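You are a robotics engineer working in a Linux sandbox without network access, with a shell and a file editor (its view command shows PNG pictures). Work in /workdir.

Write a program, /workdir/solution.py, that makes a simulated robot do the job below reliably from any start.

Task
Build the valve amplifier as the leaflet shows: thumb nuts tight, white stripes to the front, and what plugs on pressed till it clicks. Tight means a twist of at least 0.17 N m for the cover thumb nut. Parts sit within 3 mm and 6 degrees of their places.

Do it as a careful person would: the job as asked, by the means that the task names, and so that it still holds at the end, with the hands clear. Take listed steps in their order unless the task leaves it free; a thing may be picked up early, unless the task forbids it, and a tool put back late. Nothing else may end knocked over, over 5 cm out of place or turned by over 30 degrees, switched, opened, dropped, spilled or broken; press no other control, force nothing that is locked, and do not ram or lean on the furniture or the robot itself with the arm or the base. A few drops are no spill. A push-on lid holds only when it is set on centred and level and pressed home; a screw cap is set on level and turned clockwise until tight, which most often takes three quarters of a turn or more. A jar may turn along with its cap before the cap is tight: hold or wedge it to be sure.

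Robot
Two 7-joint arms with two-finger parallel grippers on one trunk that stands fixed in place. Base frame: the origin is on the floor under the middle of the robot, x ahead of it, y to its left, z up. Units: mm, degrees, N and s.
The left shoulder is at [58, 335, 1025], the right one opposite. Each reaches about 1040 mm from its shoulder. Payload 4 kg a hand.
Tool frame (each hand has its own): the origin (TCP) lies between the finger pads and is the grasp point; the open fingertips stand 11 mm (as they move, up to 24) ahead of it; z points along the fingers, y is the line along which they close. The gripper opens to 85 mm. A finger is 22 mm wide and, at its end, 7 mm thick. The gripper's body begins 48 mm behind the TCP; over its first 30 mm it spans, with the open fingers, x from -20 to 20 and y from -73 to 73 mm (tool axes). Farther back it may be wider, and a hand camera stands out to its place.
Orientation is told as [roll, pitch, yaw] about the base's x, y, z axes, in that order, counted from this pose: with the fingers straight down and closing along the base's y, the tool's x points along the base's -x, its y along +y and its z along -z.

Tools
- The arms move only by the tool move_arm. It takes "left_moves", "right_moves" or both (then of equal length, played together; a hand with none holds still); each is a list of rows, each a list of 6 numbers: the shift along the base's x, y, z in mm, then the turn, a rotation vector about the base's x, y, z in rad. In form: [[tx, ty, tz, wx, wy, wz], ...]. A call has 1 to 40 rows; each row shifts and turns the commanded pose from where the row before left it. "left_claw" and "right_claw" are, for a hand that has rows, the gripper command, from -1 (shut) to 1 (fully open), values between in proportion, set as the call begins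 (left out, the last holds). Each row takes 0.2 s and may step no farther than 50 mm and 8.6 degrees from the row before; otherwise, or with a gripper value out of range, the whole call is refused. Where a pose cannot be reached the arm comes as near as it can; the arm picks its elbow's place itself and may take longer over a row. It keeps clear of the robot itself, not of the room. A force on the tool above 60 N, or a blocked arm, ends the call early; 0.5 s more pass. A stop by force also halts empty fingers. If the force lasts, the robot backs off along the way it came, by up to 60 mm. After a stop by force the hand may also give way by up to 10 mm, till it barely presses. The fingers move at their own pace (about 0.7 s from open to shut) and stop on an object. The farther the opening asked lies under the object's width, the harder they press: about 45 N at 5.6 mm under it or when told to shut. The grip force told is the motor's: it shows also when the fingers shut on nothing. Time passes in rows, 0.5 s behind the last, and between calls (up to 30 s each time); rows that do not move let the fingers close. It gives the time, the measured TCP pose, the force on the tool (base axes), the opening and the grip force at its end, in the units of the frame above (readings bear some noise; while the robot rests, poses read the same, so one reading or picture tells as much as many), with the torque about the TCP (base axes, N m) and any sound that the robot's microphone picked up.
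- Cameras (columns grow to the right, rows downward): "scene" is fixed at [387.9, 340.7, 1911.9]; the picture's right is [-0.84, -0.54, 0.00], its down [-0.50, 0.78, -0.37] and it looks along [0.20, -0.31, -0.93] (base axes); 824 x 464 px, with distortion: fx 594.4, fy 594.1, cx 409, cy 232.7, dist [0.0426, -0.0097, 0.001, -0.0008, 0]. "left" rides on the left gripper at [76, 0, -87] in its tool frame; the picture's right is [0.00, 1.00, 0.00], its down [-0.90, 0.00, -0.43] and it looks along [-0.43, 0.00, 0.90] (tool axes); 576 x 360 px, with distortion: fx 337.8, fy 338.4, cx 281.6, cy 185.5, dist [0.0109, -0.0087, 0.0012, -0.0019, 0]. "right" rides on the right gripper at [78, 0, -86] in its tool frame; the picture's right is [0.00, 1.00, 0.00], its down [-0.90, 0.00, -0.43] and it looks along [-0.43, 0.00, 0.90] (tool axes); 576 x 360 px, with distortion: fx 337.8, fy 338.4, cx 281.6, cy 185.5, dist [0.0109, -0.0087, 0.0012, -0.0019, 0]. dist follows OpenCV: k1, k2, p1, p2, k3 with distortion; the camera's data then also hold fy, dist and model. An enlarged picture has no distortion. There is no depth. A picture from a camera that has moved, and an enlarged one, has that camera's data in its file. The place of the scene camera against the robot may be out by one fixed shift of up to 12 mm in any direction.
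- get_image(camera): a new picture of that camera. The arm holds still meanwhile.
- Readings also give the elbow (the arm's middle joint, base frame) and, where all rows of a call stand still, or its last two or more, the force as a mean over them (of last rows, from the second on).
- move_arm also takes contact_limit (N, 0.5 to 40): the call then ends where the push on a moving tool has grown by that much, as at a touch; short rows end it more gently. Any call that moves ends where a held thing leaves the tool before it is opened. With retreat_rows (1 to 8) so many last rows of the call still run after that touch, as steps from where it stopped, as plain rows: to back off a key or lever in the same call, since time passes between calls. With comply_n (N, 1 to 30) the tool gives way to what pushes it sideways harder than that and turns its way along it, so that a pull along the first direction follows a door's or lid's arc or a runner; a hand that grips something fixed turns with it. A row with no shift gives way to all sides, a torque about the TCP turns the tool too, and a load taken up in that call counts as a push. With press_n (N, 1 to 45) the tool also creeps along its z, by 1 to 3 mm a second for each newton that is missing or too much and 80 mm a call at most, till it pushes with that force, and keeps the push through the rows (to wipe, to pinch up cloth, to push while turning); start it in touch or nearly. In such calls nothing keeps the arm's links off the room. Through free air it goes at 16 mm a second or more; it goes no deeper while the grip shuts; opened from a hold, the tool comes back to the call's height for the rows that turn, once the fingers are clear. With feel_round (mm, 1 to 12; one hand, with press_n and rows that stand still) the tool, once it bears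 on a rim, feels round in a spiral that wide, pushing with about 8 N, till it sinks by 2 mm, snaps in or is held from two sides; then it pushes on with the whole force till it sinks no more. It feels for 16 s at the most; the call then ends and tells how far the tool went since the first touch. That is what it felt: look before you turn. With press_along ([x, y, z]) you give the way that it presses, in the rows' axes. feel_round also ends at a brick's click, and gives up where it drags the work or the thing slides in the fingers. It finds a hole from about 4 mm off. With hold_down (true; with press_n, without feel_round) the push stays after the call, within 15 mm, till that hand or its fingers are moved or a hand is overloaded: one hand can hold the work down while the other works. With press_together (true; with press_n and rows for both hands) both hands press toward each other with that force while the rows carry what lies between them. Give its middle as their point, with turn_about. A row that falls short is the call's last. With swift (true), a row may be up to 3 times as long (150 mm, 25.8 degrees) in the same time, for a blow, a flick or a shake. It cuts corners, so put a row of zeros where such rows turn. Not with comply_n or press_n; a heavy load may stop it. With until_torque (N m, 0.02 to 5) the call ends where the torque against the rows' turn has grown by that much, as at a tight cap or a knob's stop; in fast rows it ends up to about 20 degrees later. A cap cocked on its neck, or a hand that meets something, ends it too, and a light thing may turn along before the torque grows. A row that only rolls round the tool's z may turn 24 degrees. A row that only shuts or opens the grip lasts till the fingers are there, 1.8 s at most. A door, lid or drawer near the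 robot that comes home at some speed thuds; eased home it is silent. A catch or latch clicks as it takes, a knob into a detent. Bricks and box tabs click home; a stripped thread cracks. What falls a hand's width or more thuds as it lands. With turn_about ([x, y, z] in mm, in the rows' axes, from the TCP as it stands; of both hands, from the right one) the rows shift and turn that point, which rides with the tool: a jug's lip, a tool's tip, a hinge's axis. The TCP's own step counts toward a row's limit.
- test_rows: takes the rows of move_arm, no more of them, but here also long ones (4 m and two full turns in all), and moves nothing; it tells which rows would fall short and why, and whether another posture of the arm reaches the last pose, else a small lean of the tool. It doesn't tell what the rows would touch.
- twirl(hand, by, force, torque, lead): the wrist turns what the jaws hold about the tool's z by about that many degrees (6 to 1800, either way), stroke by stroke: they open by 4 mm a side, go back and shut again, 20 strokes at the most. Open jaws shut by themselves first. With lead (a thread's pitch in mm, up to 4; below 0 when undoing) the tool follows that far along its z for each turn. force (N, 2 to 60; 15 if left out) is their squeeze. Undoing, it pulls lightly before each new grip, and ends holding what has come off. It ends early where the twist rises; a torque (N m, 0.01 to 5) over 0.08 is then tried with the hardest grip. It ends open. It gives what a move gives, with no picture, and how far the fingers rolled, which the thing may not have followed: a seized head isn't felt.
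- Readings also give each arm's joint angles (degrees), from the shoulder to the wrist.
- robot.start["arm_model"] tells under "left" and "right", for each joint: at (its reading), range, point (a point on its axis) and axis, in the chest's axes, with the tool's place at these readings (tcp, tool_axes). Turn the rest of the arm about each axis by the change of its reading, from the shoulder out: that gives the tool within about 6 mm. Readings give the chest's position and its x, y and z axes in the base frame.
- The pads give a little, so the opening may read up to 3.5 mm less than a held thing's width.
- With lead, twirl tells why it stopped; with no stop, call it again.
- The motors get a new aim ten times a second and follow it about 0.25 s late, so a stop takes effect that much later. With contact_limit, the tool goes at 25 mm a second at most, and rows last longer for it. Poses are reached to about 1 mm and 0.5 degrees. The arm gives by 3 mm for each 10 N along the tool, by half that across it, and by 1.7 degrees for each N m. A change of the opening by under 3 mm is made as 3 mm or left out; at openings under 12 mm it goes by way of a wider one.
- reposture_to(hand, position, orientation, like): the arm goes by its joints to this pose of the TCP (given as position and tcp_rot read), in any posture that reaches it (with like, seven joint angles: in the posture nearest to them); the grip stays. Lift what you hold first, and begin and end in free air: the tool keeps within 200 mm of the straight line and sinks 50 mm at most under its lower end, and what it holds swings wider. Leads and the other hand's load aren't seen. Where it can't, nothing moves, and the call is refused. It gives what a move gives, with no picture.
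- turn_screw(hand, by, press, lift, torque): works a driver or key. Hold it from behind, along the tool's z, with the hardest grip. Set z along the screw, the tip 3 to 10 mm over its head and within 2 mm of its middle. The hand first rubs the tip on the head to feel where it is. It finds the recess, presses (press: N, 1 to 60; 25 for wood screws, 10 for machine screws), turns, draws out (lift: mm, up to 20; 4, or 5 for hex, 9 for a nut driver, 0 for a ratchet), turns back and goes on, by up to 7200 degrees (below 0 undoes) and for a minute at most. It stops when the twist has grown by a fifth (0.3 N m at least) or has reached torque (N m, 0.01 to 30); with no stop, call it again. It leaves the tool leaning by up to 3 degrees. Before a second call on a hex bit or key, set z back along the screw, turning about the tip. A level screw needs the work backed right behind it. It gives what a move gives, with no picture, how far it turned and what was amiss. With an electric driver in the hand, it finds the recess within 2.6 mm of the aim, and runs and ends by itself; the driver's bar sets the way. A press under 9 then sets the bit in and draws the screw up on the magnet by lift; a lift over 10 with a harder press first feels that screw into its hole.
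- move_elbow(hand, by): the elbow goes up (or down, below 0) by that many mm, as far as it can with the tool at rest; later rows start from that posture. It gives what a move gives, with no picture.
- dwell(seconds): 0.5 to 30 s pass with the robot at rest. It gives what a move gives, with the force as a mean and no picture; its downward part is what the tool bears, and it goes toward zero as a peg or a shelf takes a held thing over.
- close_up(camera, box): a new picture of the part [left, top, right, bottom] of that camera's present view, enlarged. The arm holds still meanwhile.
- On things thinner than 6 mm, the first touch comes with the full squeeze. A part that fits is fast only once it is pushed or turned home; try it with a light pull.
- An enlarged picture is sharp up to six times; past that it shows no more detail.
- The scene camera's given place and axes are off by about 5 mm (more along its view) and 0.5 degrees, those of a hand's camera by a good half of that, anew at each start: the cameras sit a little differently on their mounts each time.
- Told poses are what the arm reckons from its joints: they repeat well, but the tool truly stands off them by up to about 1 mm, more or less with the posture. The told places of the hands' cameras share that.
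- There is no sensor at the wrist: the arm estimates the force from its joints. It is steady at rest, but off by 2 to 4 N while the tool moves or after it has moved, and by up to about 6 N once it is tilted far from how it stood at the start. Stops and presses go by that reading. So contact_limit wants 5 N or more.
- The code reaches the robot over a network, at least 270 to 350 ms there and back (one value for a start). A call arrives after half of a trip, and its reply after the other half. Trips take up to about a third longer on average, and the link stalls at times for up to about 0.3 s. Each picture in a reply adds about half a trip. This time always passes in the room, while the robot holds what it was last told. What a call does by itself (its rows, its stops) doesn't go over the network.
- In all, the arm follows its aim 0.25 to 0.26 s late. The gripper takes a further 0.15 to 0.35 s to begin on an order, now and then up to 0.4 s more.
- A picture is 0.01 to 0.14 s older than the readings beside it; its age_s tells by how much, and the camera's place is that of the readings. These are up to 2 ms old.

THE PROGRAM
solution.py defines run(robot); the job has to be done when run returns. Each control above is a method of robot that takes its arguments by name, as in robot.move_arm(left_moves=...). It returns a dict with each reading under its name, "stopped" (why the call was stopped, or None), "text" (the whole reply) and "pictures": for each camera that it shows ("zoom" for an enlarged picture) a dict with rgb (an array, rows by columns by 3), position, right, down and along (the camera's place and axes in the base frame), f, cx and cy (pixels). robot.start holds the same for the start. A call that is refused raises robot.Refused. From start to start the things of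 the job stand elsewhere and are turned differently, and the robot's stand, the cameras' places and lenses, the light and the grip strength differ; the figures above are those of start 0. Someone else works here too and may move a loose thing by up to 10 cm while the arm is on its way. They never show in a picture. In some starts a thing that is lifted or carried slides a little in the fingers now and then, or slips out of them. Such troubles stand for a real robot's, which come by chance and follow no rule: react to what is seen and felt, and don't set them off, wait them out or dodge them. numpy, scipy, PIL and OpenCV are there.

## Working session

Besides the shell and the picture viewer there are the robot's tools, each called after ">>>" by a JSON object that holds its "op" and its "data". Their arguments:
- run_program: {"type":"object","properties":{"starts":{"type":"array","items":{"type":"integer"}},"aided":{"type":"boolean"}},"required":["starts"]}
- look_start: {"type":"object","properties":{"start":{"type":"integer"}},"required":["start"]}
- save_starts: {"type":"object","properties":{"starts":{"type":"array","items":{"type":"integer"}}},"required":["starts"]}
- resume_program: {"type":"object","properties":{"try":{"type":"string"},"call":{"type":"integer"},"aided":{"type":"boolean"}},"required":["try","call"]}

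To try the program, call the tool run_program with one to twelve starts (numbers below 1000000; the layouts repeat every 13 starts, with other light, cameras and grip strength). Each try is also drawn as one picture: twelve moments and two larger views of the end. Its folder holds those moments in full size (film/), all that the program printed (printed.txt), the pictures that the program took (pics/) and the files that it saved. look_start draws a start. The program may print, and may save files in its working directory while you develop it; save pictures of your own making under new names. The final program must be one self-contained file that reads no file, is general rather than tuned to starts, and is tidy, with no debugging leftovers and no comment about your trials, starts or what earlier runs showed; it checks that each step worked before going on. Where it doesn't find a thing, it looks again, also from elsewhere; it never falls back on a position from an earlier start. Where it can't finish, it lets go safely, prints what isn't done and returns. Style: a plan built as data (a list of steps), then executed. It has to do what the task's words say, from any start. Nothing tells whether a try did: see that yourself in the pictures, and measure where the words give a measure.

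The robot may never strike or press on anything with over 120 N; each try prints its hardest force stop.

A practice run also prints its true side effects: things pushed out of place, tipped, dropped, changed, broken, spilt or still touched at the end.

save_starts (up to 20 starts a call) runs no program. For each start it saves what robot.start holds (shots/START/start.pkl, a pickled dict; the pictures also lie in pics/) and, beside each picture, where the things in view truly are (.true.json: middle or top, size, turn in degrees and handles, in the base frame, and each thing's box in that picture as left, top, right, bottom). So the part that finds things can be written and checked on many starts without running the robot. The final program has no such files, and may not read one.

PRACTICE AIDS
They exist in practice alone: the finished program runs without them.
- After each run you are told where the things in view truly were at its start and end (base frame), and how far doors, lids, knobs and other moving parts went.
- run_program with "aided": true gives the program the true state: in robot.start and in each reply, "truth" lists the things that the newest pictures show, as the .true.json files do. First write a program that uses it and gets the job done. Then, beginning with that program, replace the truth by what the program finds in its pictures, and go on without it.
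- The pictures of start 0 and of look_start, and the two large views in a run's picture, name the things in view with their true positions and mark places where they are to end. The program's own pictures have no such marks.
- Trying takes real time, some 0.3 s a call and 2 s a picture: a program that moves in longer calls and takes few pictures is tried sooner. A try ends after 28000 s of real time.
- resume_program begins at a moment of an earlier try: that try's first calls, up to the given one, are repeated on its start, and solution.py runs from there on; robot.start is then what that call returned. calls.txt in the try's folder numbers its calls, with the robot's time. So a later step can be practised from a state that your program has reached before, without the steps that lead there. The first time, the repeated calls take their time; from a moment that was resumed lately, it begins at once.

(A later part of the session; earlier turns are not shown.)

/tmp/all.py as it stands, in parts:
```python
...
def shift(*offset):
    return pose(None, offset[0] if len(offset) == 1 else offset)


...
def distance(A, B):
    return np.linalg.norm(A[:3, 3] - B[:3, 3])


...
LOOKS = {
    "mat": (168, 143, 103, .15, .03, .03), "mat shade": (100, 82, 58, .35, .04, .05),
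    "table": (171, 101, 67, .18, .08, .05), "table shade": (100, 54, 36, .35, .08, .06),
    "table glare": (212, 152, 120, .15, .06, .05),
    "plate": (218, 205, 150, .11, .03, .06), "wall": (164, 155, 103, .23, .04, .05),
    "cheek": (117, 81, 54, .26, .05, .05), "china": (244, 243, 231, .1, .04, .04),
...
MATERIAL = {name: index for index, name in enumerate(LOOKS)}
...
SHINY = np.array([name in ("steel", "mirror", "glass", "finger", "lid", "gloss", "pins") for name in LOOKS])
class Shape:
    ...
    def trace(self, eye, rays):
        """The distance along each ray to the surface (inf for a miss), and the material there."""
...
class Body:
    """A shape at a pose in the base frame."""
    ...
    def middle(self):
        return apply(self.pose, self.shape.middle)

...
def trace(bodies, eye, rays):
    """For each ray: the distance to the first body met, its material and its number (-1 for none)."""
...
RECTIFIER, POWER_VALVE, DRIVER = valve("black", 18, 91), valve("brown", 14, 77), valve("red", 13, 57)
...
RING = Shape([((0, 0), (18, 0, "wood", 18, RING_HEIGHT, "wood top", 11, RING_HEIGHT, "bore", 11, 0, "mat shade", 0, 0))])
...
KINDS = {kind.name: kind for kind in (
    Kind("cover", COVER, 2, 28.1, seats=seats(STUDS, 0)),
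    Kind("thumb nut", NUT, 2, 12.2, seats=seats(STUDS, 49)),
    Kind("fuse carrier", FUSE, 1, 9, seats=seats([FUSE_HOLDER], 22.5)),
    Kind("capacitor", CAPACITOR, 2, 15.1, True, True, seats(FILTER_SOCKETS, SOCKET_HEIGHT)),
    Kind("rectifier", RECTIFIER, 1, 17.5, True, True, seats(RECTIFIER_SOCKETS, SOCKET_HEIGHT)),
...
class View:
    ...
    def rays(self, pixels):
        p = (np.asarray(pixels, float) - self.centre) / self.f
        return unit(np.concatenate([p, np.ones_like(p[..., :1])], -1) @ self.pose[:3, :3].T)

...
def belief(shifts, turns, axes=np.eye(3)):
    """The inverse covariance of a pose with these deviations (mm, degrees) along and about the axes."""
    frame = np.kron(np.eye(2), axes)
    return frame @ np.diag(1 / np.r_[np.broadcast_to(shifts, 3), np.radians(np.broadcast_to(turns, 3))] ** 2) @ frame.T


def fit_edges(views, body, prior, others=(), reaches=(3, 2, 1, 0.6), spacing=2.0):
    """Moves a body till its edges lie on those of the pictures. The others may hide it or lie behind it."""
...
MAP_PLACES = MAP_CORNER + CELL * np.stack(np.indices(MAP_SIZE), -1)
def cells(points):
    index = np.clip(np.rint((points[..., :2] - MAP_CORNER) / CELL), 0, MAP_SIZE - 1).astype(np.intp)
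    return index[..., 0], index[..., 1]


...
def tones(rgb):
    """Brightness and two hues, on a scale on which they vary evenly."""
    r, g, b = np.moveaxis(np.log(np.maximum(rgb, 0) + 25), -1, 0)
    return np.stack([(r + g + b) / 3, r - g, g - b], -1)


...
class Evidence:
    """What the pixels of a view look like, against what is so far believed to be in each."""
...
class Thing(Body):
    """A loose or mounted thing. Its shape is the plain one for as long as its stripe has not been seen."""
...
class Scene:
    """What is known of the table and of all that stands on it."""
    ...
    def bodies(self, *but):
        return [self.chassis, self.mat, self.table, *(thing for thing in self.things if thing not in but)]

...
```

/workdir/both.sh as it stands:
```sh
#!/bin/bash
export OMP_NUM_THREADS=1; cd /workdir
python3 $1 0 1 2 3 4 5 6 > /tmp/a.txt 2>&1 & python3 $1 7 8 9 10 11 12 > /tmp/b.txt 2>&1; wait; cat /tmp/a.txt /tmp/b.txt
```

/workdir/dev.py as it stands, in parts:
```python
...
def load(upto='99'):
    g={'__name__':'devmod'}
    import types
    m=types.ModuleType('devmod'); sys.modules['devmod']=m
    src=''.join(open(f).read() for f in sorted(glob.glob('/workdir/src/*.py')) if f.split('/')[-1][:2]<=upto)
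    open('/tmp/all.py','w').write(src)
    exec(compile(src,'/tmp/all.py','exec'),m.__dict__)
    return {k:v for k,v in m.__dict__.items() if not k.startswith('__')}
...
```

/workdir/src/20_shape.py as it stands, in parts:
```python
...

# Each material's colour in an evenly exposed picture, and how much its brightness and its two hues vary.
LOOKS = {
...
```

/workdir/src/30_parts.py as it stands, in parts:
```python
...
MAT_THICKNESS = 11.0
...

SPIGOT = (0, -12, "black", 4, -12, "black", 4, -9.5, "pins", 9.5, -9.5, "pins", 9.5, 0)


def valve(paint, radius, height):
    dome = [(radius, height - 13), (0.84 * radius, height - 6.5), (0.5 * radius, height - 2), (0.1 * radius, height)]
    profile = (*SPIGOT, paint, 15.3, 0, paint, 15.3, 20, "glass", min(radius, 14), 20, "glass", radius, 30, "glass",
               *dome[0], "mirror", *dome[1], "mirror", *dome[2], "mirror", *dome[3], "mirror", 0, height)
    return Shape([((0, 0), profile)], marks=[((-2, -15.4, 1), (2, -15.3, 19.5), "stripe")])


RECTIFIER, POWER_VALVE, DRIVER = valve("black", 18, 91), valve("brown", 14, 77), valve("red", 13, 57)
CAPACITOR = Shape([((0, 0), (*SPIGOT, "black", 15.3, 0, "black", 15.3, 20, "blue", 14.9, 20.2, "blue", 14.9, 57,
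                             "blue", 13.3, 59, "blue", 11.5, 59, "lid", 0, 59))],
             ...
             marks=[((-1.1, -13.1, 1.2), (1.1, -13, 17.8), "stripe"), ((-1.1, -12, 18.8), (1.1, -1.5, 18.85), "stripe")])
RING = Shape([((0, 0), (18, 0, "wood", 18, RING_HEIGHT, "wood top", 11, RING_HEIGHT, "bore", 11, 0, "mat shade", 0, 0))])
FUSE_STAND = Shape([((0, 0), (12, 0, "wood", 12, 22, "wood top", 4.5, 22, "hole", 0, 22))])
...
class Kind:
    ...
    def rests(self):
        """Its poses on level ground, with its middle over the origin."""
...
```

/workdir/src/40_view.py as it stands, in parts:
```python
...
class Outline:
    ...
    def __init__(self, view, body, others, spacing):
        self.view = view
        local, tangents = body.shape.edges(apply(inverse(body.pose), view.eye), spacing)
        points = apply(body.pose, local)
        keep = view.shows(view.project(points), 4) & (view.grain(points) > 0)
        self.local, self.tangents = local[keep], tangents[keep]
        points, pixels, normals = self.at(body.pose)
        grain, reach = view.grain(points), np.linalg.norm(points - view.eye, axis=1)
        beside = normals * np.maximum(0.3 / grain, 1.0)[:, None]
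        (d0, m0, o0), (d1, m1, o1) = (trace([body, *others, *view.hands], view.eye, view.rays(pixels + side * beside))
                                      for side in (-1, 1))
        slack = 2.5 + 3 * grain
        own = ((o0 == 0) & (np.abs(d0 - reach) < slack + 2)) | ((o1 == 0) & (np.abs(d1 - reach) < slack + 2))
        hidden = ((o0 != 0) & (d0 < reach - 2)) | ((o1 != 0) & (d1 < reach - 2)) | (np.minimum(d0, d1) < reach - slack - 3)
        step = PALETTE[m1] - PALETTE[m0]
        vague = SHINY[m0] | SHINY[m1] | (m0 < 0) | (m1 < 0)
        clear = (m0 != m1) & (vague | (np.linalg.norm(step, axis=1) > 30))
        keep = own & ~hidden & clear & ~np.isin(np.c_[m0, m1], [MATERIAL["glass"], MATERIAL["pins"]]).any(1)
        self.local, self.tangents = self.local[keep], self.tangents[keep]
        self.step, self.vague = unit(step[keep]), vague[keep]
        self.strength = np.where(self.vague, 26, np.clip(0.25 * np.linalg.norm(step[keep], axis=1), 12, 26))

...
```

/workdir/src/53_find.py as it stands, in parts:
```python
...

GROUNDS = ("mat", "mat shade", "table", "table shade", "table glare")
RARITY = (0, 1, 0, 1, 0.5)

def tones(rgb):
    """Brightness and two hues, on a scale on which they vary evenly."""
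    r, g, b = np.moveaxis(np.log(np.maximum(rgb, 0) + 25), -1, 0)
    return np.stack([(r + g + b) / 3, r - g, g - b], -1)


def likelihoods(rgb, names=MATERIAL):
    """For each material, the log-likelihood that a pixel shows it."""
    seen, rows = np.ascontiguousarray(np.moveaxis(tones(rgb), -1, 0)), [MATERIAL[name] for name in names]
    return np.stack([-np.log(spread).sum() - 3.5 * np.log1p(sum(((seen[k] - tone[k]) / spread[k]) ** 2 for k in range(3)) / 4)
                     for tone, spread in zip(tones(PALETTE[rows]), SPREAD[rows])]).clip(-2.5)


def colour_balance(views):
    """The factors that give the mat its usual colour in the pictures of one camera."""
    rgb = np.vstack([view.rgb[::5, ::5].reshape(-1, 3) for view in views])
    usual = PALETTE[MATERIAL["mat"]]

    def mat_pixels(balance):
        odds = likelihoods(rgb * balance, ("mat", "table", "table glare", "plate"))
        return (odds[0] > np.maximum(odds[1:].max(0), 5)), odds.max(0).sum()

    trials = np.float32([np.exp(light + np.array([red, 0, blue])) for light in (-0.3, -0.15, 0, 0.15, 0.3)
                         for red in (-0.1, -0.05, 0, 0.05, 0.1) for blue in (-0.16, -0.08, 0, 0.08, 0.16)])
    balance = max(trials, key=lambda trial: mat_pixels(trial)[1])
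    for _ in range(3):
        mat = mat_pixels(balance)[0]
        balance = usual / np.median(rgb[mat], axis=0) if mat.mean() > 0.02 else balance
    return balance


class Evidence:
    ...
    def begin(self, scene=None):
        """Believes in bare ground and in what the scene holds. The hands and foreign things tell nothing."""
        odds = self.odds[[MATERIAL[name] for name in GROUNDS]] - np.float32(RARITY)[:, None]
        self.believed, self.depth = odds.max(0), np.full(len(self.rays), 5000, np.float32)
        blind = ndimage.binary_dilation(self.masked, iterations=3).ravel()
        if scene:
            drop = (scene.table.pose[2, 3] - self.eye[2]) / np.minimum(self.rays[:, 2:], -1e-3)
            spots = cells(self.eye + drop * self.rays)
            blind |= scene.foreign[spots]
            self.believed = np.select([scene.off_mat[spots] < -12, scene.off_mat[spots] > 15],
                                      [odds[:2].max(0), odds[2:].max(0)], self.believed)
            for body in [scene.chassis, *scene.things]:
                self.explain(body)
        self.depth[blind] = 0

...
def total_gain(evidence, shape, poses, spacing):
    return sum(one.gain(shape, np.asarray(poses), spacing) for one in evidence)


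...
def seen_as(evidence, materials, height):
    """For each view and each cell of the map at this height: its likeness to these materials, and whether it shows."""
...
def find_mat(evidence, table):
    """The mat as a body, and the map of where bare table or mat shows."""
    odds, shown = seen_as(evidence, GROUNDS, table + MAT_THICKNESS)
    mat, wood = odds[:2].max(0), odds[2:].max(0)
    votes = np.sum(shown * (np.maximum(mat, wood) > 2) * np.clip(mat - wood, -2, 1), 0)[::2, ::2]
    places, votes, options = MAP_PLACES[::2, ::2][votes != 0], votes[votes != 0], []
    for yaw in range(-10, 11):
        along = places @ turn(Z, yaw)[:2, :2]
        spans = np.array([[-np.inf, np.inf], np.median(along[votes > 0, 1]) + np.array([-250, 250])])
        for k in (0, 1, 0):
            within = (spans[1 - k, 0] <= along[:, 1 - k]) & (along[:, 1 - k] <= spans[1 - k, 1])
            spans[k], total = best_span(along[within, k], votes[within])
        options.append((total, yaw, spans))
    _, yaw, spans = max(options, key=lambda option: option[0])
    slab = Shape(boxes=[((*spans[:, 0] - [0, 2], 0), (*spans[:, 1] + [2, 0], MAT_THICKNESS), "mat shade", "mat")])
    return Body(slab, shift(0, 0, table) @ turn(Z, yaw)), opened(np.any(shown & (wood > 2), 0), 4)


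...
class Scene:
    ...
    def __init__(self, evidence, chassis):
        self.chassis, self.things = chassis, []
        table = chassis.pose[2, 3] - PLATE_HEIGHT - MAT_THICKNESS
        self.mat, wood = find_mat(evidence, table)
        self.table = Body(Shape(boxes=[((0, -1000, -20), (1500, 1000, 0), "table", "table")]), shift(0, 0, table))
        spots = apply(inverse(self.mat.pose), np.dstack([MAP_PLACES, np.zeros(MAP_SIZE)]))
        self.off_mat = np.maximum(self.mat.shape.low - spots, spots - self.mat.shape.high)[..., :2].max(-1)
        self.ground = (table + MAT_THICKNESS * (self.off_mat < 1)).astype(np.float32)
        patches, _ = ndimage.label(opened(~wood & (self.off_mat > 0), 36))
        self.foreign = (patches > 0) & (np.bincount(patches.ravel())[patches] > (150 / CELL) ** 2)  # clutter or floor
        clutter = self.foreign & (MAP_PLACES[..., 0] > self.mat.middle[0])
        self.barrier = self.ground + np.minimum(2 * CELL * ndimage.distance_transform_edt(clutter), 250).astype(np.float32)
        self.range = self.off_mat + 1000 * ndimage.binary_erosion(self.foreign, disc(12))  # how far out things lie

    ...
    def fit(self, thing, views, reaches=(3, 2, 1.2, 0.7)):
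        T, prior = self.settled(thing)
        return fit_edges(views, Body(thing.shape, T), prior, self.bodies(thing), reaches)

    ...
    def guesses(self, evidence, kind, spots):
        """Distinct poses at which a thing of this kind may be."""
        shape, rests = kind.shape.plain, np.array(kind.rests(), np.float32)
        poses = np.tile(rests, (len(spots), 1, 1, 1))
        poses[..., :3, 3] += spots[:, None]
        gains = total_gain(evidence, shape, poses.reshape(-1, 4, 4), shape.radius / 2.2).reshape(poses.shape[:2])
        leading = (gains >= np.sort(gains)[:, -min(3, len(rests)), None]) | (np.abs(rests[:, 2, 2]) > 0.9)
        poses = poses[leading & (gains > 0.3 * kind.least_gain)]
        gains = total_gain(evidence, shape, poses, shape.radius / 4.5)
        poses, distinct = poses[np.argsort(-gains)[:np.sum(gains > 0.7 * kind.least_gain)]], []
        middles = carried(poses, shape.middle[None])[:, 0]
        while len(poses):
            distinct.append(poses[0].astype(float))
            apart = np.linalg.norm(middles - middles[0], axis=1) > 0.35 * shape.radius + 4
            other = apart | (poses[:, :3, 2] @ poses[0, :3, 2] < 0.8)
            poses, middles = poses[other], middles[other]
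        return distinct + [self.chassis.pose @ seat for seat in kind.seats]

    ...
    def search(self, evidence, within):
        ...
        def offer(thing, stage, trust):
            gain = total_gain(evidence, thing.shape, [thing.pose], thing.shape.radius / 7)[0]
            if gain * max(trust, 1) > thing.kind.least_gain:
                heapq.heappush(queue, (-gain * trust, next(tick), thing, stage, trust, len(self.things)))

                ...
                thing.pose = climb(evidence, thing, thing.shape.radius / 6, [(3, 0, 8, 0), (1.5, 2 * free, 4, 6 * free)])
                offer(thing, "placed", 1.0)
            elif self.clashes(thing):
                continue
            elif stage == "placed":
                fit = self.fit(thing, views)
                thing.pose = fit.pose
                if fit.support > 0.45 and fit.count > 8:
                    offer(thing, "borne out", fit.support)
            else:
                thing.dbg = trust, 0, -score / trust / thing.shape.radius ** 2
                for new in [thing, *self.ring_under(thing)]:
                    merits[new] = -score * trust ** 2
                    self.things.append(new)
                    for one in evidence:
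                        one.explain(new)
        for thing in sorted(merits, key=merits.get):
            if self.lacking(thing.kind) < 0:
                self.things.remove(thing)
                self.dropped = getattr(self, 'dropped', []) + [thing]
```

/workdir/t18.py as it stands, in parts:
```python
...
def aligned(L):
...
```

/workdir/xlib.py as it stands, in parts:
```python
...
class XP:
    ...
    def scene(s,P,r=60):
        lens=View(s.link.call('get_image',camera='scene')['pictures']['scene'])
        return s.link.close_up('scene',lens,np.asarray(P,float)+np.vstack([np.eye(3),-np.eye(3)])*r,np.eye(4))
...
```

View /workdir/view/a.png

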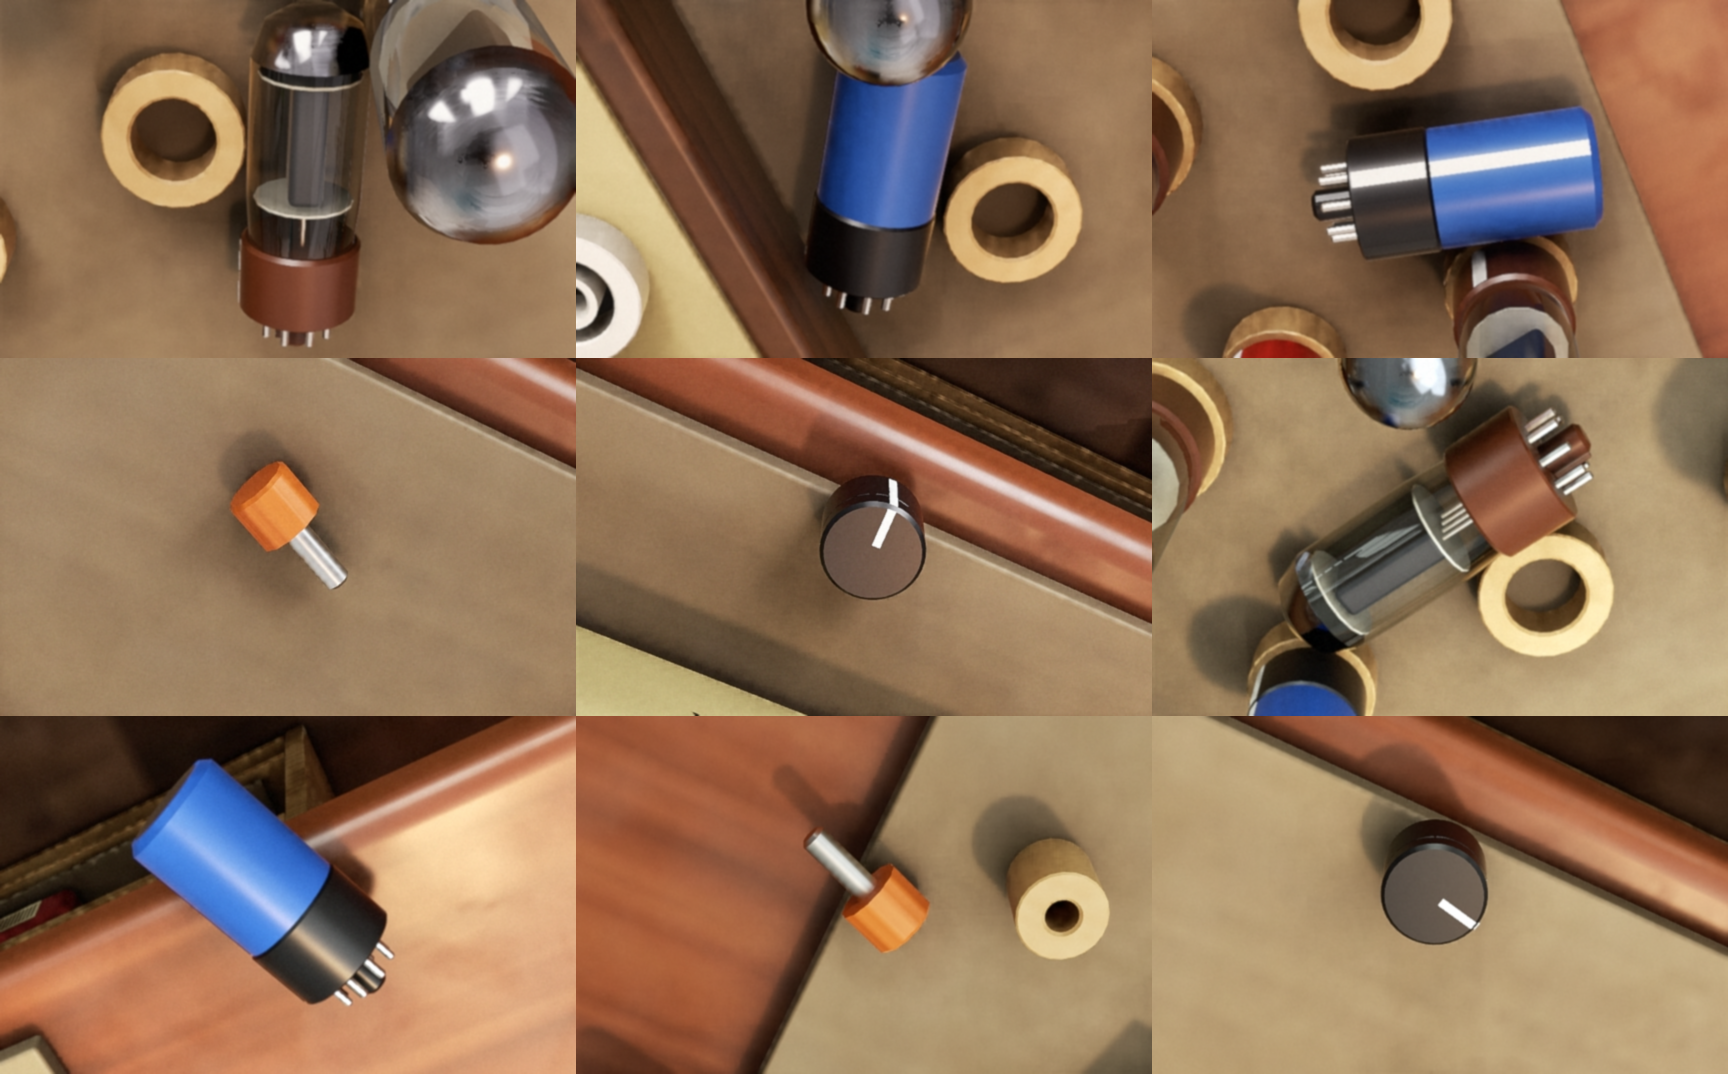

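```bash
cd /workdir && python3 - <<'E'
s=open('src/40_view.py').read()
s=s.replace('''        keep = own & ~hidden & clear & ~np.isin(np.c_[m0, m1], [MATERIAL["glass"], MATERIAL["pins"]]).any(1)
''','''        sides = np.c_[m0, m1]
        unsure = np.isin(sides, [MATERIAL["glass"], MATERIAL["pins"]]).any(1) & ((o0 != o1) | SHINY[sides].all(1))
        keep = own & ~hidden & clear & ~unsure
''')
open('src/40_view.py','w').write(s)
s=open('src/30_parts.py').read()
s=s.replace('''SPIGOT = (0, -12, "black", 4, -12, "black", 4, -9.5, "pins", 9.5, -9.5, "pins", 9.5, 0)


def valve''','''
def octal_base(paint):
    return 0, -12, paint, 4, -12, paint, 4, -9.5, "pins", 9.5, -9.5, "pins", 9.5, 0, paint, 15.3, 0, paint, 15.3, 20


def valve''').replace('''(*SPIGOT, paint, 15.3, 0, paint, 15.3, 20, "glass",''','''(*octal_base(paint), "glass",''').replace('''(*SPIGOT, "black", 15.3, 0, "black", 15.3, 20, "blue",''','''(*octal_base("black"), "blue",''')
open('src/30_parts.py','w').write(s)
s=open('src/53_find.py').read()
s=s.replace('''        leading = (gains >= np.sort(gains)[:, -min(3, len(rests)), None]) | (np.abs(rests[:, 2, 2]) > 0.9)
        poses = poses[leading & (gains > 0.3 * kind.least_gain)]
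        gains = total_gain(evidence, shape, poses, shape.radius / 4.5)
''','''        leading = (gains >= np.sort(gains)[:, -min(3, len(rests)), None]) & (gains > 0.3 * kind.least_gain)
        poses = poses[leading | ((np.abs(rests[:, 2, 2]) > 0.9) & (gains > -kind.least_gain))]
        gains = total_gain(evidence, shape, poses, min(shape.radius / 4.5, 8))
''')
s=s.replace('offer(thing, "borne out", fit.support)','offer(thing, "borne out", fit.support ** 2)').replace("merits[new] = -score * trust ** 2","merits[new] = -score * trust").replace("thing.dbg = trust, 0,","thing.dbg = trust ** .5, 0,")
s=s.replace('''        clutter = self.foreign & (MAP_PLACES[..., 0] > self.mat.middle[0])
''','''        behind = (spots[..., 0] > self.mat.shape.high[0] + 8) & ~wood
        self.foreign = ndimage.binary_dilation(self.foreign, iterations=40, mask=self.foreign | behind)
        clutter = self.foreign & (MAP_PLACES[..., 0] > self.mat.middle[0])
''')
open('src/53_find.py','w').write(s)
E
./both.sh t18.py
```

```text
0 0.4 13.3 [ 536. -470.] [866. 324.] 0.0 [] [] 
     cov:33/80 cov:23/88 cap:18/86 pow:9/80 rec:6/76 pow:7/78 cap:10/77 pow:5/85 dri:8/79 pow:5/81 dri:7/83 kno:22/84 thu:26/82 thu:24/77 kno:11/90 kno:11/89 fusL:5/86 fus:8/59 | dropped []
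1 0.4 21.2 [ 532. -418.] [866. 372.] 0.0 [] [] 
     cov:35/94 cov:26/87 cap:16/91 cap:10/89 rec:6/84 pow:6/85 pow:6/82 dri:8/82 pow:5/83 pow:4/85 dri:7/81 kno:20/87 thu:29/68 thu:26/69 kno:10/77 knoL:7/79 fusL:5/88 fus:8/57 | dropped [('fuse carrier', [892.0, 142.0, 759.0], [0.46, 0.0, 1.67]), ('driver valve', [912.0, 136.0, 766.0], [0.47, 0.0, 1.55])]
2 0.5 29.4 [ 536. -418.] [866. 376.] 0.0 [] [] 
     cov:34/87 cov:34/73 capL:18/77 rec:7/83 cap:11/92 pow:6/88 pow:6/88 pow:7/80 dri:9/85 pow:5/84 dri:8/85 thu:32/79 rin:14/84 thu:28/84 kno:11/85 fusL:9/87 knoL:11/72 kno:7/96 fus:7/62 | dropped [('knob', [745.0, -192.0, 773.0], [0.48, 0.0, 8.5]), ('knob', [703.0, -192.0, 772.0], [0.46, 0.0, 10.07])]
3 0.4 17.9 [ 536. -370.] [866. 424.] 0.0 [] [] 
     cov:46/89 cov:23/83 capL:25/80 cap:13/87 pow:6/86 pow:5/87 dri:8/85 kno:25/91 rec:4/84 kno:22/95 dri:7/83 thu:34/79 pow:5/81 thu:26/82 kno:19/87 pow:3/84 rin:11/82 fusL:15/87 fus:11/66 | dropped [('driver valve', [904.0, 160.0, 765.0], [0.5, 0.0, 1.6])]
4 0.4 27.1 [ 536. -418.] [862. 376.] 0.0 [] [('fuse stand', 1)] 
     cov:36/89 cov:19/81 cap:14/92 rec:6/85 dri:8/90 cap:9/82 pow:6/87 pow:5/82 pow:5/84 dri:7/82 thu:28/88 pow:4/84 kno:20/82 thu:30/72 fusL:14/94 kno:11/92 kno:11/84 | dropped [('knob', [686.0, -195.0, 778.0], [0.52, 0.0, 2.12]), ('knob', [709.0, -192.0, 776.0], [0.5, 0.0, 9.43])]
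5 0.4 19.2 [ 532. -418.] [866. 372.] 0.0 ['MISS cover [755.0, -411.0, 785.0] T0 d=5 T1'] [] 
     cov:36/71 capL:19/82 cap:16/86 cov:18/65 rec:7/80 pow:6/88 pow:6/89 pow:6/83 pow:5/87 dri:8/81 rin:17/81 thu:31/82 dri:7/79 kno:24/75 thu:26/77 kno:21/72 kno:13/68 fus:10/58 fusL:5/66 | dropped [('fuse carrier', [913.0, 138.0, 758.0], [0.52, 0.0, 2.33])]
6 0.4 18.8 [ 536. -422.] [870. 372.] 0.0 ['MISS cover [810.0, -431.0, 783.0] T13 d=4 T13', 'MISS driver valve [575.0, 195.0, 798.0] T0 d=79 T0'] [] 
     cov:36/76 cov:16/87 capL:18/68 capL:16/68 rec:7/70 pow:5/86 pow:6/74 kno:24/92 kno:24/93 rin:17/80 dri:8/77 rin:16/81 powL:9/58 rin:15/80 dri:7/76 thu:25/81 fusL:13/96 thu:26/72 kno:15/84 pow:2/66 fus:8/62 | dropped [('driver valve', [575.0, 194.0, 798.0], [0.73, 0.0, 7.34])]
7 0.4 26.1 [ 536. -418.] [866. 372.] 0.0 [] [] 
     cov:19/85 capL:19/83 cov:19/71 rec:6/81 pow:5/87 capL:9/79 pow:6/80 dri:8/80 pow:5/82 pow:5/85 dri:7/82 thu:33/84 kno:22/92 kno:22/87 thu:28/81 rin:13/86 rin:15/93 fusL:15/92 knoL:11/84 fus:3/67 | dropped [('knob', [642.0, -194.0, 772.0], [0.49, 0.0, 12.2]), ('knob', [687.0, -196.0, 775.0], [0.51, 0.0, 11.0])]
8 0.4 28.2 [ 532. -370.] [862. 420.] 0.0 ['MISS thumb nut [690.0, -185.0, 768.0] T0 d=4 T0', 'MISS thumb nut [690.0, -253.0, 768.0] T0 d=4 T0'] [] 
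     cov:41/98 cov:30/96 cap:12/93 capL:9/87 pow:7/83 rec:4/81 pow:5/85 pow:5/84 dri:8/80 dri:7/82 kno:23/86 pow:4/89 thu:32/70 thu:26/75 kno:18/79 fusL:15/82 rin:10/82 knoL:11/81 fus:14/60 | dropped [('thumb nut', [686.0, -187.0, 768.0], [0.59, 0.0, 2.43]), ('knob', [696.0, -231.0, 774.0], [0.5, 0.0, 7.99]), ('knob', [636.0, -147.0, 768.0], [0.46, 0.0, 11.63])]
9 0.4 23.2 [ 536. -418.] [862. 376.] 0.0 [] [] 
     cov:34/87 cov:20/76 capL:19/75 rec:6/88 pow:8/85 dri:9/86 pow:6/85 pow:6/80 pow:5/85 dri:7/86 rin:17/85 capL:7/82 kno:21/89 rin:13/89 thu:26/79 thu:28/77 kno:15/92 knoL:8/74 fusL:6/80 fus:6/59 | dropped [('knob', [714.0, -194.0, 773.0], [0.52, 0.0, 3.26])]
10 0.4 21.6 [ 536. -418.] [866. 372.] 0.0 [] [] 
     cov:35/92 cov:21/85 capL:26/72 capL:27/70 rec:6/77 dri:8/87 pow:6/80 rin:23/75 pow:6/77 kno:25/87 pow:5/77 kno:21/91 pow:5/81 dri:7/79 rin:15/81 kno:21/86 thu:26/77 thu:31/67 fusL:10/91 fus:12/71 | dropped []
11 0.4 17.7 [ 536. -418.] [862. 372.] 0.0 ['MISS fuse carrier [605.0, -417.0, 764.0] T111 d=3 T97'] [] 
     cov:34/87 cov:17/82 capL:20/83 cap:9/87 rec:4/85 pow:5/89 kno:24/92 thu:31/88 thu:29/90 dri:7/82 pow:5/78 dri:6/87 pow:4/88 pow:4/85 kno:18/93 rin:13/89 kno:16/86 fusL:5/79 fus:6/73 | dropped [('knob', [506.0, -174.0, 763.0], [0.47, 0.0, 1.94])]
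12 0.4 24.1 [ 536. -370.] [862. 424.] 0.0 [] [('ring', 1)] 
     cov:40/80 cov:22/89 cap:11/82 kno:25/86 dri:7/83 pow:5/82 rec:3/81 powL:7/64 thu:28/84 pow:4/80 dri:8/72 kno:17/93 kno:21/82 thu:39/62 pow:3/82 capL:4/72 fusL:12/83 rin:7/83 fus:10/58 | dropped [('rectifier', [903.0, 177.0, 768.0], [0.51, 0.0, 2.46])]
```

```bash
cd /workdir && cat > t22.py <<'E'
from t18 import *
names=list(LOOKS)
for L in map(int,sys.argv[1:]):
    C={k:[] for k in names}
    VV,V,ch,tr=aligned(L); F=pickle.load(open(f'data/found{L}.pkl','rb')); S=Scene([Evidence(v) for v in V],ch)
    for m,T in F[:-1]:
        t=Thing(KINDS[m].shape.plain,T,KINDS[m])
        if L==6 and t.kind.plug and np.hypot(T[0,3]-655,T[1,3]-195)<25: continue
        S.things.append(t)
    if L==6: S.things+=[Thing(POWER_VALVE.plain,shift(654,194,776),KINDS['power valve']),Thing(DRIVER.plain,shift(575,194,776),KINDS['driver valve'])]
    for v in V:
        rgb=v.rgb[::2,::2]; rays=v.rays(2*np.moveaxis(np.indices(rgb.shape[:2])[::-1],0,-1)).reshape(-1,3)
        BB=[Body(b.shape,fit_edges([v],b,belief((1.5,1.5,.01),.01),S.bodies(b),reaches=(2,1.2),spacing=3).pose) for b in S.things]
        d,m,o=trace(BB+[ch,S.mat,S.table]+v.hands,v.eye,rays); P=v.eye+rays*np.minimum(d,3000)[:,None]
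        m[(m==MATERIAL['table'])&((P[:,0]<535)|(P[:,0]>870)|(P[:,1]>600)|(P[:,1]<-560)|S.foreign[cells(P)])]=-1
        under=np.array([b.shape is RING and any(x.kind.plug and x.upright and distance(x.pose,b.pose)<20 for x in S.things) for b in BB]+[False]*9)
        m[under[o]]=-1; m[o==len(BB)+1]=np.where(m[o==len(BB)+1]==MATERIAL['mat'],MATERIAL['mat'],-1)
        m=m.reshape(rgb.shape[:2])
        for i,n in enumerate(names):
            k=ndimage.binary_erosion(m==i,iterations=1+2*(n in('mat','table'))) if (m==i).sum()>1500 else m==i
            if k.any(): C[n].append(rgb[k][::max(1,k.sum()//500)])
    pickle.dump(C,open(f'data/col{L}.pkl','wb'))
E
./both.sh t22.py; cat > t23.py <<'E'
from t18 import *
CC=[pickle.load(open(f'data/col{L}.pkl','rb')) for L in range(13)]
rng=np.random.default_rng(0)
def em(t,K):
    best=None
    for rep in range(3):
        mu=t[rng.choice(len(t),K)]; sd=np.tile(t.std(0),(K,1)); pi=np.ones(K)/K
        for it in range(40):
            q=(((t[:,None]-mu)/sd)**2).sum(2); ll=np.log(pi)-np.log(sd).sum(1)-3.5*np.log1p(q/4)
            r=np.exp(ll-ll.max(1,keepdims=True)); r/=r.sum(1,keepdims=True); u=r*7/(4+q)
            pi=r.mean(0); mu=(u.T@t)/u.sum(0)[:,None]; sd=np.sqrt(np.einsum('nk,nkj->kj',u,(t[:,None]-mu)**2)/r.sum(0)[:,None]); sd=np.maximum(sd,[.08,.02,.025])
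        s=ll.max(1).mean()
        if best is None or s>best[0]: best=(s,pi,mu,sd)
    return best
for n in LOOKS:
    a=[x for C in CC for x in C[n]]
    if not a: continue
    t=tones(np.vstack(a)); t=t[rng.choice(len(t),min(len(t),5000))]
    for K in ((1,2,3) if n in('mat','table','glass','gloss','plate') else (1,2)):
        s,pi,mu,sd=em(t,K); out=[]
        for p,(l,x,y),d in sorted(zip(pi,mu,sd),key=lambda z:-z[0]):
            g=l-(x-y)/3; out.append(f"{p:.2f}:{(np.exp([g+x,g,g-y])-25).round().astype(int).tolist()}{d.round(2).tolist()}".replace(' ',''))
        print(f"{n:11s}{s:.1f}",*out)
E
OMP_NUM_THREADS=1 python3 t23.py | sed 's/\(0\.[0-9][0-9]\)[0-9]*/\1/g'
```

```text
mat        8.1 1.00:[168,143,103][0.1,0.02,0.02]
mat        8.0 0.69:[174,149,108][0.08,0.02,0.02] 0.31:[149,124,87][0.13,0.02,0.02]
mat        8.1 0.68:[174,149,109][0.08,0.02,0.02] 0.27:[154,127,90][0.08,0.02,0.02] 0.05:[92,77,56][0.18,0.02,0.02]
table      5.0 1.00:[170,107,73][0.17,0.09,0.05]
table      5.6 0.51:[181,126,91][0.09,0.06,0.03] 0.49:[162,91,57][0.13,0.04,0.03]
table      5.6 0.43:[183,128,93][0.08,0.07,0.03] 0.36:[165,91,57][0.09,0.03,0.03] 0.22:[147,92,61][0.27,0.06,0.03]
plate      7.0 1.00:[213,201,149][0.09,0.02,0.05]
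plate      7.2 0.77:[218,207,156][0.08,0.02,0.04] 0.23:[185,169,115][0.13,0.02,0.03]
plate      7.2 0.66:[220,210,159][0.08,0.02,0.04] 0.25:[200,185,130][0.08,0.02,0.04] 0.09:[160,143,95][0.18,0.02,0.03]
wall       5.9 1.00:[159,147,97][0.21,0.03,0.04]
wall       6.3 0.65:[143,130,83][0.16,0.03,0.03] 0.35:[199,194,136][0.09,0.02,0.03]
cheek      5.6 1.00:[115,80,54][0.21,0.04,0.04]
cheek      5.6 0.54:[92,63,39][0.21,0.05,0.04] 0.46:[135,94,66][0.1,0.03,0.03]
china      7.0 1.00:[233,234,221][0.1,0.03,0.03]
china      7.2 0.52:[221,217,201][0.08,0.02,0.03] 0.48:[247,255,245][0.08,0.02,0.03]
china side 5.9 1.00:[186,178,149][0.14,0.03,0.06]
china side 6.4 0.54:[199,196,173][0.09,0.02,0.03] 0.46:[167,154,118][0.13,0.02,0.05]
hole       2.0 1.00:[24,23,17][0.47,0.19,0.17]
hole       3.0 0.64:[13,16,13][0.37,0.14,0.05] 0.36:[72,52,23][0.45,0.07,0.14]
groove     5.5 1.00:[128,125,114][0.35,0.03,0.03]
groove     5.9 0.52:[168,168,157][0.22,0.02,0.02] 0.48:[89,83,72][0.3,0.03,0.03]
mark       5.7 1.00:[203,153,141][0.12,0.09,0.03]
mark       6.0 0.58:[213,171,160][0.08,0.05,0.03] 0.42:[189,127,114][0.08,0.07,0.03]
iron       3.5 1.00:[81,72,60][0.25,0.07,0.11]
iron       4.2 0.91:[81,73,61][0.25,0.05,0.09] 0.09:[154,63,15][0.08,0.07,0.11]
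steel      5.0 1.00:[172,167,146][0.21,0.04,0.08]
steel      5.5 0.56:[186,186,174][0.19,0.03,0.04] 0.44:[157,145,114][0.14,0.03,0.07]
green top  7.2 1.00:[76,106,91][0.08,0.06,0.02]
green top  7.2 0.65:[82,109,94][0.08,0.05,0.02] 0.35:[66,100,87][0.08,0.03,0.02]
green      4.9 1.00:[49,64,51][0.2,0.11,0.04]
green      5.2 0.65:[44,64,52][0.19,0.06,0.03] 0.35:[64,67,49][0.2,0.08,0.03]
brass      5.8 1.00:[169,135,57][0.15,0.03,0.06]
brass      6.0 0.59:[156,120,49][0.12,0.02,0.05] 0.41:[191,158,70][0.08,0.02,0.06]
brass side 4.3 1.00:[98,65,22][0.18,0.06,0.12]
brass side 4.9 0.64:[92,58,16][0.1,0.03,0.1] 0.36:[122,93,44][0.19,0.04,0.1]
orange     4.3 1.00:[211,131,62][0.16,0.08,0.09]
orange     4.5 0.80:[208,125,57][0.15,0.07,0.08] 0.20:[232,168,96][0.1,0.04,0.07]
black      3.5 1.00:[49,41,32][0.36,0.07,0.12]
black      3.8 0.64:[47,37,24][0.32,0.06,0.1] 0.36:[56,53,50][0.38,0.04,0.04]
blue       3.2 1.00:[77,111,169][0.24,0.14,0.12]
blue       3.6 0.65:[64,104,172][0.21,0.09,0.08] 0.35:[121,134,166][0.27,0.08,0.1]
lid        5.6 1.00:[224,227,221][0.12,0.04,0.05]
lid        5.9 0.56:[232,242,245][0.1,0.03,0.04] 0.44:[215,211,198][0.09,0.02,0.02]
red        2.8 1.00:[140,50,32][0.29,0.23,0.09]
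red        3.2 0.88:[138,46,29][0.25,0.19,0.08] 0.12:[197,161,151][0.18,0.15,0.03]
brown      3.5 1.00:[80,48,27][0.33,0.09,0.09]
brown      4.0 0.83:[75,44,23][0.29,0.06,0.07] 0.17:[141,125,111][0.28,0.07,0.05]
glass      3.4 1.00:[102,82,64][0.32,0.14,0.07]
glass      3.8 0.56:[100,70,50][0.28,0.16,0.05] 0.44:[104,97,82][0.34,0.04,0.04]
glass      4.0 0.36:[102,96,83][0.36,0.03,0.04] 0.35:[90,54,36][0.26,0.2,0.06] 0.29:[117,97,73][0.19,0.04,0.04]
mirror     3.8 1.00:[109,107,104][0.41,0.07,0.06]
mirror     4.6 0.66:[126,129,128][0.34,0.03,0.03] 0.34:[66,52,41][0.32,0.09,0.08]
wood top   7.1 1.00:[225,205,153][0.09,0.02,0.04]
wood top   7.3 0.83:[229,210,157][0.08,0.02,0.04] 0.17:[185,160,112][0.12,0.02,0.03]
wood       5.4 1.00:[139,109,68][0.25,0.04,0.04]
wood       5.5 0.63:[156,127,81][0.17,0.03,0.04] 0.37:[103,76,43][0.23,0.03,0.05]
gloss      5.5 1.00:[49,46,42][0.18,0.03,0.03]
gloss      5.9 0.75:[46,44,41][0.1,0.03,0.02] 0.25:[103,92,79][0.48,0.09,0.1]
gloss      6.2 0.79:[47,44,41][0.1,0.03,0.03] 0.11:[104,83,61][0.42,0.06,0.06] 0.10:[153,154,150][0.3,0.02,0.03]
pins       4.2 1.00:[91,83,73][0.43,0.06,0.06]
pins       4.5 0.53:[93,90,84][0.48,0.03,0.03] 0.47:[89,76,61][0.36,0.05,0.05]
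bore       4.5 1.00:[90,65,35][0.33,0.06,0.06]
bore       5.1 0.72:[76,53,25][0.23,0.04,0.05] 0.28:[158,133,88][0.15,0.03,0.04]
finger     3.8 1.00:[106,97,87][0.45,0.08,0.06]
finger     4.1 0.56:[64,56,48][0.28,0.08,0.06] 0.44:[168,162,150][0.13,0.04,0.05]
```

```bash
cd /workdir && python3 - <<'E'
s=open('src/20_shape.py').read()
a=s.index("# Each material's colour"); b=s.index("SHINY = ")
s=s[:a]+'''# How each material may look, the commonest look first (then in shade or in glare): its colour in an
# evenly exposed picture, and how much its brightness and its two hues vary.
LOOKS = {
    "mat": [(168, 143, 103, .13, .025, .03), (100, 82, 58, .3, .03, .04)],
    "table": [(165, 94, 60, .16, .05, .04), (190, 133, 99, .13, .07, .04), (100, 56, 38, .3, .07, .05)],
    "plate": [(218, 207, 156, .1, .025, .045), (170, 153, 102, .2, .03, .04)],
    "wall": [(159, 147, 97, .23, .03, .045)],
    "cheek": [(115, 80, 54, .25, .05, .045)],
    "china": [(238, 238, 225, .1, .03, .035)],
    "china side": [(186, 178, 149, .16, .035, .065)],
    "hole": [(24, 23, 17, .47, .14, .14)],
    "groove": [(85, 80, 72, .35, .035, .035), (168, 168, 157, .22, .03, .03)],
    "mark": [(205, 110, 100, .2, .15, .05)],
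    "iron": [(76, 69, 59, .27, .05, .09), (154, 63, 15, .2, .1, .12)],
    "steel": [(172, 167, 146, .25, .045, .09)],
    "green top": [(76, 106, 91, .13, .065, .03)],
    "green": [(46, 64, 52, .22, .1, .04)],
    "brass": [(174, 139, 57, .17, .04, .07)],
    "brass side": [(100, 67, 23, .22, .06, .12)],
    "orange": [(211, 131, 62, .18, .09, .1)],
    "black": [(44, 36, 26, .32, .06, .1), (56, 53, 50, .38, .04, .04)],
    "stripe": [(215, 212, 200, .2, .05, .06)],
    "blue": [(62, 102, 172, .23, .11, .1), (121, 134, 166, .27, .08, .1)],
    "lid": [(224, 227, 221, .13, .04, .05)],
    "red": [(142, 44, 29, .25, .16, .08)],
    "brown": [(78, 45, 24, .3, .07, .07)],
    "glass": [(100, 94, 82, .38, .04, .05), (95, 62, 42, .3, .15, .06)],
    "mirror": [(120, 122, 121, .42, .035, .035), (62, 50, 40, .32, .09, .08)],
    "wood top": [(228, 209, 157, .11, .03, .045)],
    "wood": [(139, 109, 68, .26, .04, .045)],
    "bore": [(85, 62, 32, .33, .05, .06)],
    "gloss": [(47, 44, 41, .15, .035, .03), (125, 105, 85, .4, .08, .1)],
    "pins": [(91, 83, 73, .45, .06, .06)],
    "finger": [(45, 44, 44, .5, .06, .06)],
    "rubber": [(30, 29, 29, .3, .06, .06)],
    "pad": [(140, 135, 135, .3, .06, .06)],
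}
MATERIAL = {name: index for index, name in enumerate(LOOKS)}
PALETTE = np.float32([looks[0][:3] for looks in LOOKS.values()])
'''+s[b:]
open('src/20_shape.py','w').write(s)
s=open('src/30_parts.py').read().replace('11, 0, "mat shade", 0, 0','11, 0, "mat", 0, 0'); open('src/30_parts.py','w').write(s)
s=open('src/53_find.py').read()
a=s.index("GROUNDS = "); b=s.index("def colour_balance")
s=s[:a]+'''def tones(rgb):
    """Brightness and two hues, on a scale on which they vary evenly."""
    r, g, b = np.log(np.maximum(rgb, 0) + 25).T
    return (r + g + b) / 3, r - g, g - b


def likelihoods(rgb, names=MATERIAL):
    """For each material, the log-likelihood that each of these pixels shows it."""
    seen, odds = tones(rgb), np.full((len(names), len(rgb)), -2.5, np.float32)
    for row, name in zip(odds, names):
        for rank, look in enumerate(np.float32(LOOKS[name])):
            misfit = sum(((value - usual) / spread) ** 2 for value, usual, spread in zip(seen, tones(look[:3]), look[3:]))
            np.maximum(row, -np.log(look[3:]).sum() - 3.5 * np.log1p(misfit / 4) - min(rank, 1), out=row)
    return odds


'''+s[b:]
s=s.replace('("mat", "table", "table glare", "plate")','("mat", "table", "plate")').replace("np.maximum(odds[1:].max(0), 5)), odds","np.maximum(odds[1:].max(0), 5)) & (rgb @ balance > 330), odds")
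s=s.replace('''        odds = self.odds[[MATERIAL[name] for name in GROUNDS]] - np.float32(RARITY)[:, None]
''','''        odds = self.odds[[MATERIAL["mat"], MATERIAL["table"]]]
''').replace('''            self.believed = np.select([scene.off_mat[spots] < -12, scene.off_mat[spots] > 15],
                                      [odds[:2].max(0), odds[2:].max(0)], self.believed)
''','''            self.believed = np.select([scene.off_mat[spots] < -12, scene.off_mat[spots] > 15], odds, self.believed)
''').replace('''    odds, shown = seen_as(evidence, GROUNDS, table + MAT_THICKNESS)
    mat, wood = odds[:2].max(0), odds[2:].max(0)
''','''    (mat, wood), shown = seen_as(evidence, ("mat", "table"), table + MAT_THICKNESS)
''').replace('"mat shade", "mat")','"bore", "mat")')
open('src/53_find.py','w').write(s)
E
./both.sh t18.py
```

```text
0 0.4 15.4 [ 532. -466.] [866. 324.] 0.0 [] [] 
     cov:34/81 cov:23/88 cap:21/87 pow:11/80 rec:7/76 pow:8/77 pow:7/86 cap:12/77 dri:11/79 dri:8/84 pow:6/83 kno:23/84 thu:24/69 kno:12/91 kno:12/89 thu:25/61 fusL:5/89 fus:9/59 | dropped [('thumb nut', [655.0, -351.0, 767.0], [0.58, 0.0, 3.12])]
1 0.3 18.3 [ 536. -418.] [862. 372.] 0.0 [] [] 
     cov:36/94 cov:27/87 cap:18/90 cap:12/88 rec:7/84 pow:7/85 dri:10/81 pow:7/81 pow:6/83 dri:9/81 pow:5/84 kno:20/87 kno:11/78 thu:29/49 knoL:8/77 fusL:5/86 thu:22/46 fus:9/57 | dropped []
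2 0.3 26.0 [ 536. -418.] [866. 372.] 0.0 [] [] 
     cov:34/87 cov:35/73 capL:20/77 rec:8/84 cap:12/92 pow:8/87 pow:7/86 pow:8/79 dri:10/81 dri:9/85 pow:6/85 rin:15/84 thu:28/65 thu:32/59 knoL:13/85 kno:10/95 fusL:9/88 kno:12/76 fus:9/62 | dropped [('knob', [663.0, -192.0, 770.0], [0.52, 0.0, 12.77]), ('capacitor', [688.0, 202.0, 775.0], [0.6, 0.0, 1.93]), ('knob', [716.0, -194.0, 773.0], [0.55, 0.0, 12.62])]
3 0.4 17.8 [ 536. -370.] [866. 424.] 0.0 [] [] 
     cov:47/89 cov:24/84 capL:26/80 cap:14/86 pow:7/86 pow:6/89 dri:9/85 rec:5/83 pow:6/83 dri:8/83 kno:27/91 kno:23/94 kno:21/92 pow:3/84 rin:12/82 fusL:15/87 thu:27/58 thu:34/51 fus:12/66 | dropped []
4 0.3 24.9 [ 536. -418.] [862. 372.] 0.0 [] [] 
     cov:36/89 cov:19/82 cap:17/92 rec:7/84 cap:11/82 pow:7/86 dri:10/84 pow:7/84 pow:6/84 dri:9/82 pow:5/84 kno:21/82 fusL:14/94 thu:28/66 kno:11/90 kno:11/83 thu:30/48 fus:6/56 | dropped [('knob', [686.0, -194.0, 776.0], [0.47, 0.0, 9.16]), ('knob', [754.0, -194.0, 774.0], [0.53, 0.0, 10.53])]
5 0.4 20.0 [ 536. -418.] [862. 372.] 0.0 ['MISS cover [755.0, -411.0, 785.0] T0 d=7 T1', 'MISS fuse carrier [631.0, -404.0, 770.0] T90 d=3 T81'] [] 
     cov:36/70 capL:19/82 cap:18/85 cov:18/67 rec:8/79 pow:7/87 pow:7/88 pow:8/83 pow:6/86 dri:10/81 dri:9/79 rin:16/81 kno:26/79 thu:25/77 kno:23/72 thu:30/68 kno:13/68 fus:10/57 fusL:6/62 | dropped []
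6 0.4 23.8 [ 536. -422.] [866. 372.] 0.0 ['MISS power valve [655.0, 195.0, 808.0] T0 d=5 T0'] [] 
     cov:35/76 cov:16/86 capL:19/67 capL:18/69 rec:8/70 dri:9/86 pow:6/85 pow:7/74 dri:9/78 kno:25/93 kno:25/92 powL:10/57 rin:17/81 rin:15/81 rin:13/80 fusL:13/95 kno:18/84 thu:26/67 thu:24/56 pow:2/59 fus:9/61 | dropped [('thumb nut', [689.0, -236.0, 767.0], [0.49, 0.0, 3.27]), ('driver valve', [655.0, 192.0, 798.0], [0.7, 0.0, 7.61])]
7 0.4 22.8 [ 536. -418.] [866. 372.] 0.0 [] [] 
     cov:19/87 capL:20/84 cov:19/72 rec:7/82 pow:7/88 pow:7/80 capL:9/80 dri:10/79 pow:6/87 dri:9/80 pow:6/81 kno:23/92 kno:24/87 rin:17/93 rin:13/87 fusL:15/91 thu:34/64 thu:28/61 knoL:11/84 fus:5/65 | dropped [('capacitor', [556.0, 169.0, 776.0], [0.52, 0.0, 1.52]), ('knob', [706.0, -196.0, 772.0], [0.48, 0.0, 13.13]), ('knob', [628.0, -194.0, 774.0], [0.48, 0.0, 16.14])]
8 0.3 32.1 [ 532. -370.] [862. 424.] 0.0 ['MISS thumb nut [690.0, -185.0, 768.0] T0 d=71 T0', 'MISS thumb nut [690.0, -253.0, 768.0] T0 d=5 T0'] [('thumb nut', 1)] 
     cov:42/98 cov:30/96 cap:13/93 pow:8/83 pow:6/84 pow:6/85 capL:9/85 rec:5/81 dri:10/80 dri:9/83 pow:4/89 kno:24/86 kno:18/79 fusL:16/82 rin:10/82 knoL:11/79 thu:24/53 fus:15/60 | dropped [('fuse stand', [687.0, -186.0, 772.0], [0.53, 0.0, 2.83]), ('knob', [552.0, -114.0, 822.0], [0.47, 0.0, 8.74]), ('knob', [697.0, -230.0, 774.0], [0.49, 0.0, 10.62])]
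9 0.3 24.6 [ 536. -418.] [862. 376.] 0.0 [] [] 
     cov:35/87 cov:20/77 capL:22/76 rec:7/85 pow:8/85 pow:7/84 dri:11/85 pow:7/85 dri:9/86 pow:6/87 rin:17/85 capL:7/83 rin:15/88 kno:21/88 kno:17/92 thu:28/61 thu:28/59 knoL:8/76 fusL:6/76 fus:8/59 | dropped [('knob', [731.0, -193.0, 773.0], [0.48, 0.0, 10.34]), ('knob', [689.0, -193.0, 774.0], [0.53, 0.0, 8.34])]
10 0.4 19.3 [ 536. -418.] [866. 372.] 0.0 [] [] 
     cov:35/93 cov:21/85 capL:27/72 capL:29/70 rec:8/78 dri:10/86 pow:7/80 pow:7/77 rin:24/75 pow:6/77 pow:6/81 dri:9/77 kno:27/87 kno:23/91 rin:17/81 kno:22/86 fusL:10/91 thu:31/58 fus:14/72 thu:27/53 | dropped []
11 0.4 16.8 [ 536. -418.] [862. 372.] 0.0 ['MISS fuse carrier [605.0, -417.0, 764.0] T111 d=3 T97'] [] 
     cov:35/87 capL:22/83 cov:17/83 cap:11/87 pow:6/88 rec:5/83 dri:9/82 pow:7/79 dri:9/85 pow:6/87 pow:5/88 kno:25/92 kno:19/93 rin:15/89 thu:29/74 kno:17/86 thu:31/53 fus:7/74 fusL:5/79 | dropped []
12 0.4 25.9 [ 536. -370.] [862. 420.] 0.0 [] [('ring', 1)] 
     cov:41/80 cov:22/89 cap:13/82 powL:9/66 dri:8/81 pow:5/82 rec:4/81 kno:27/86 dri:9/72 pow:5/79 kno:18/93 kno:22/82 pow:3/81 capL:5/73 fusL:13/82 rin:7/83 thu:27/58 thu:39/46 fus:12/58 | dropped [('driver valve', [910.0, 139.0, 765.0], [0.48, 0.0, 1.71])]
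```

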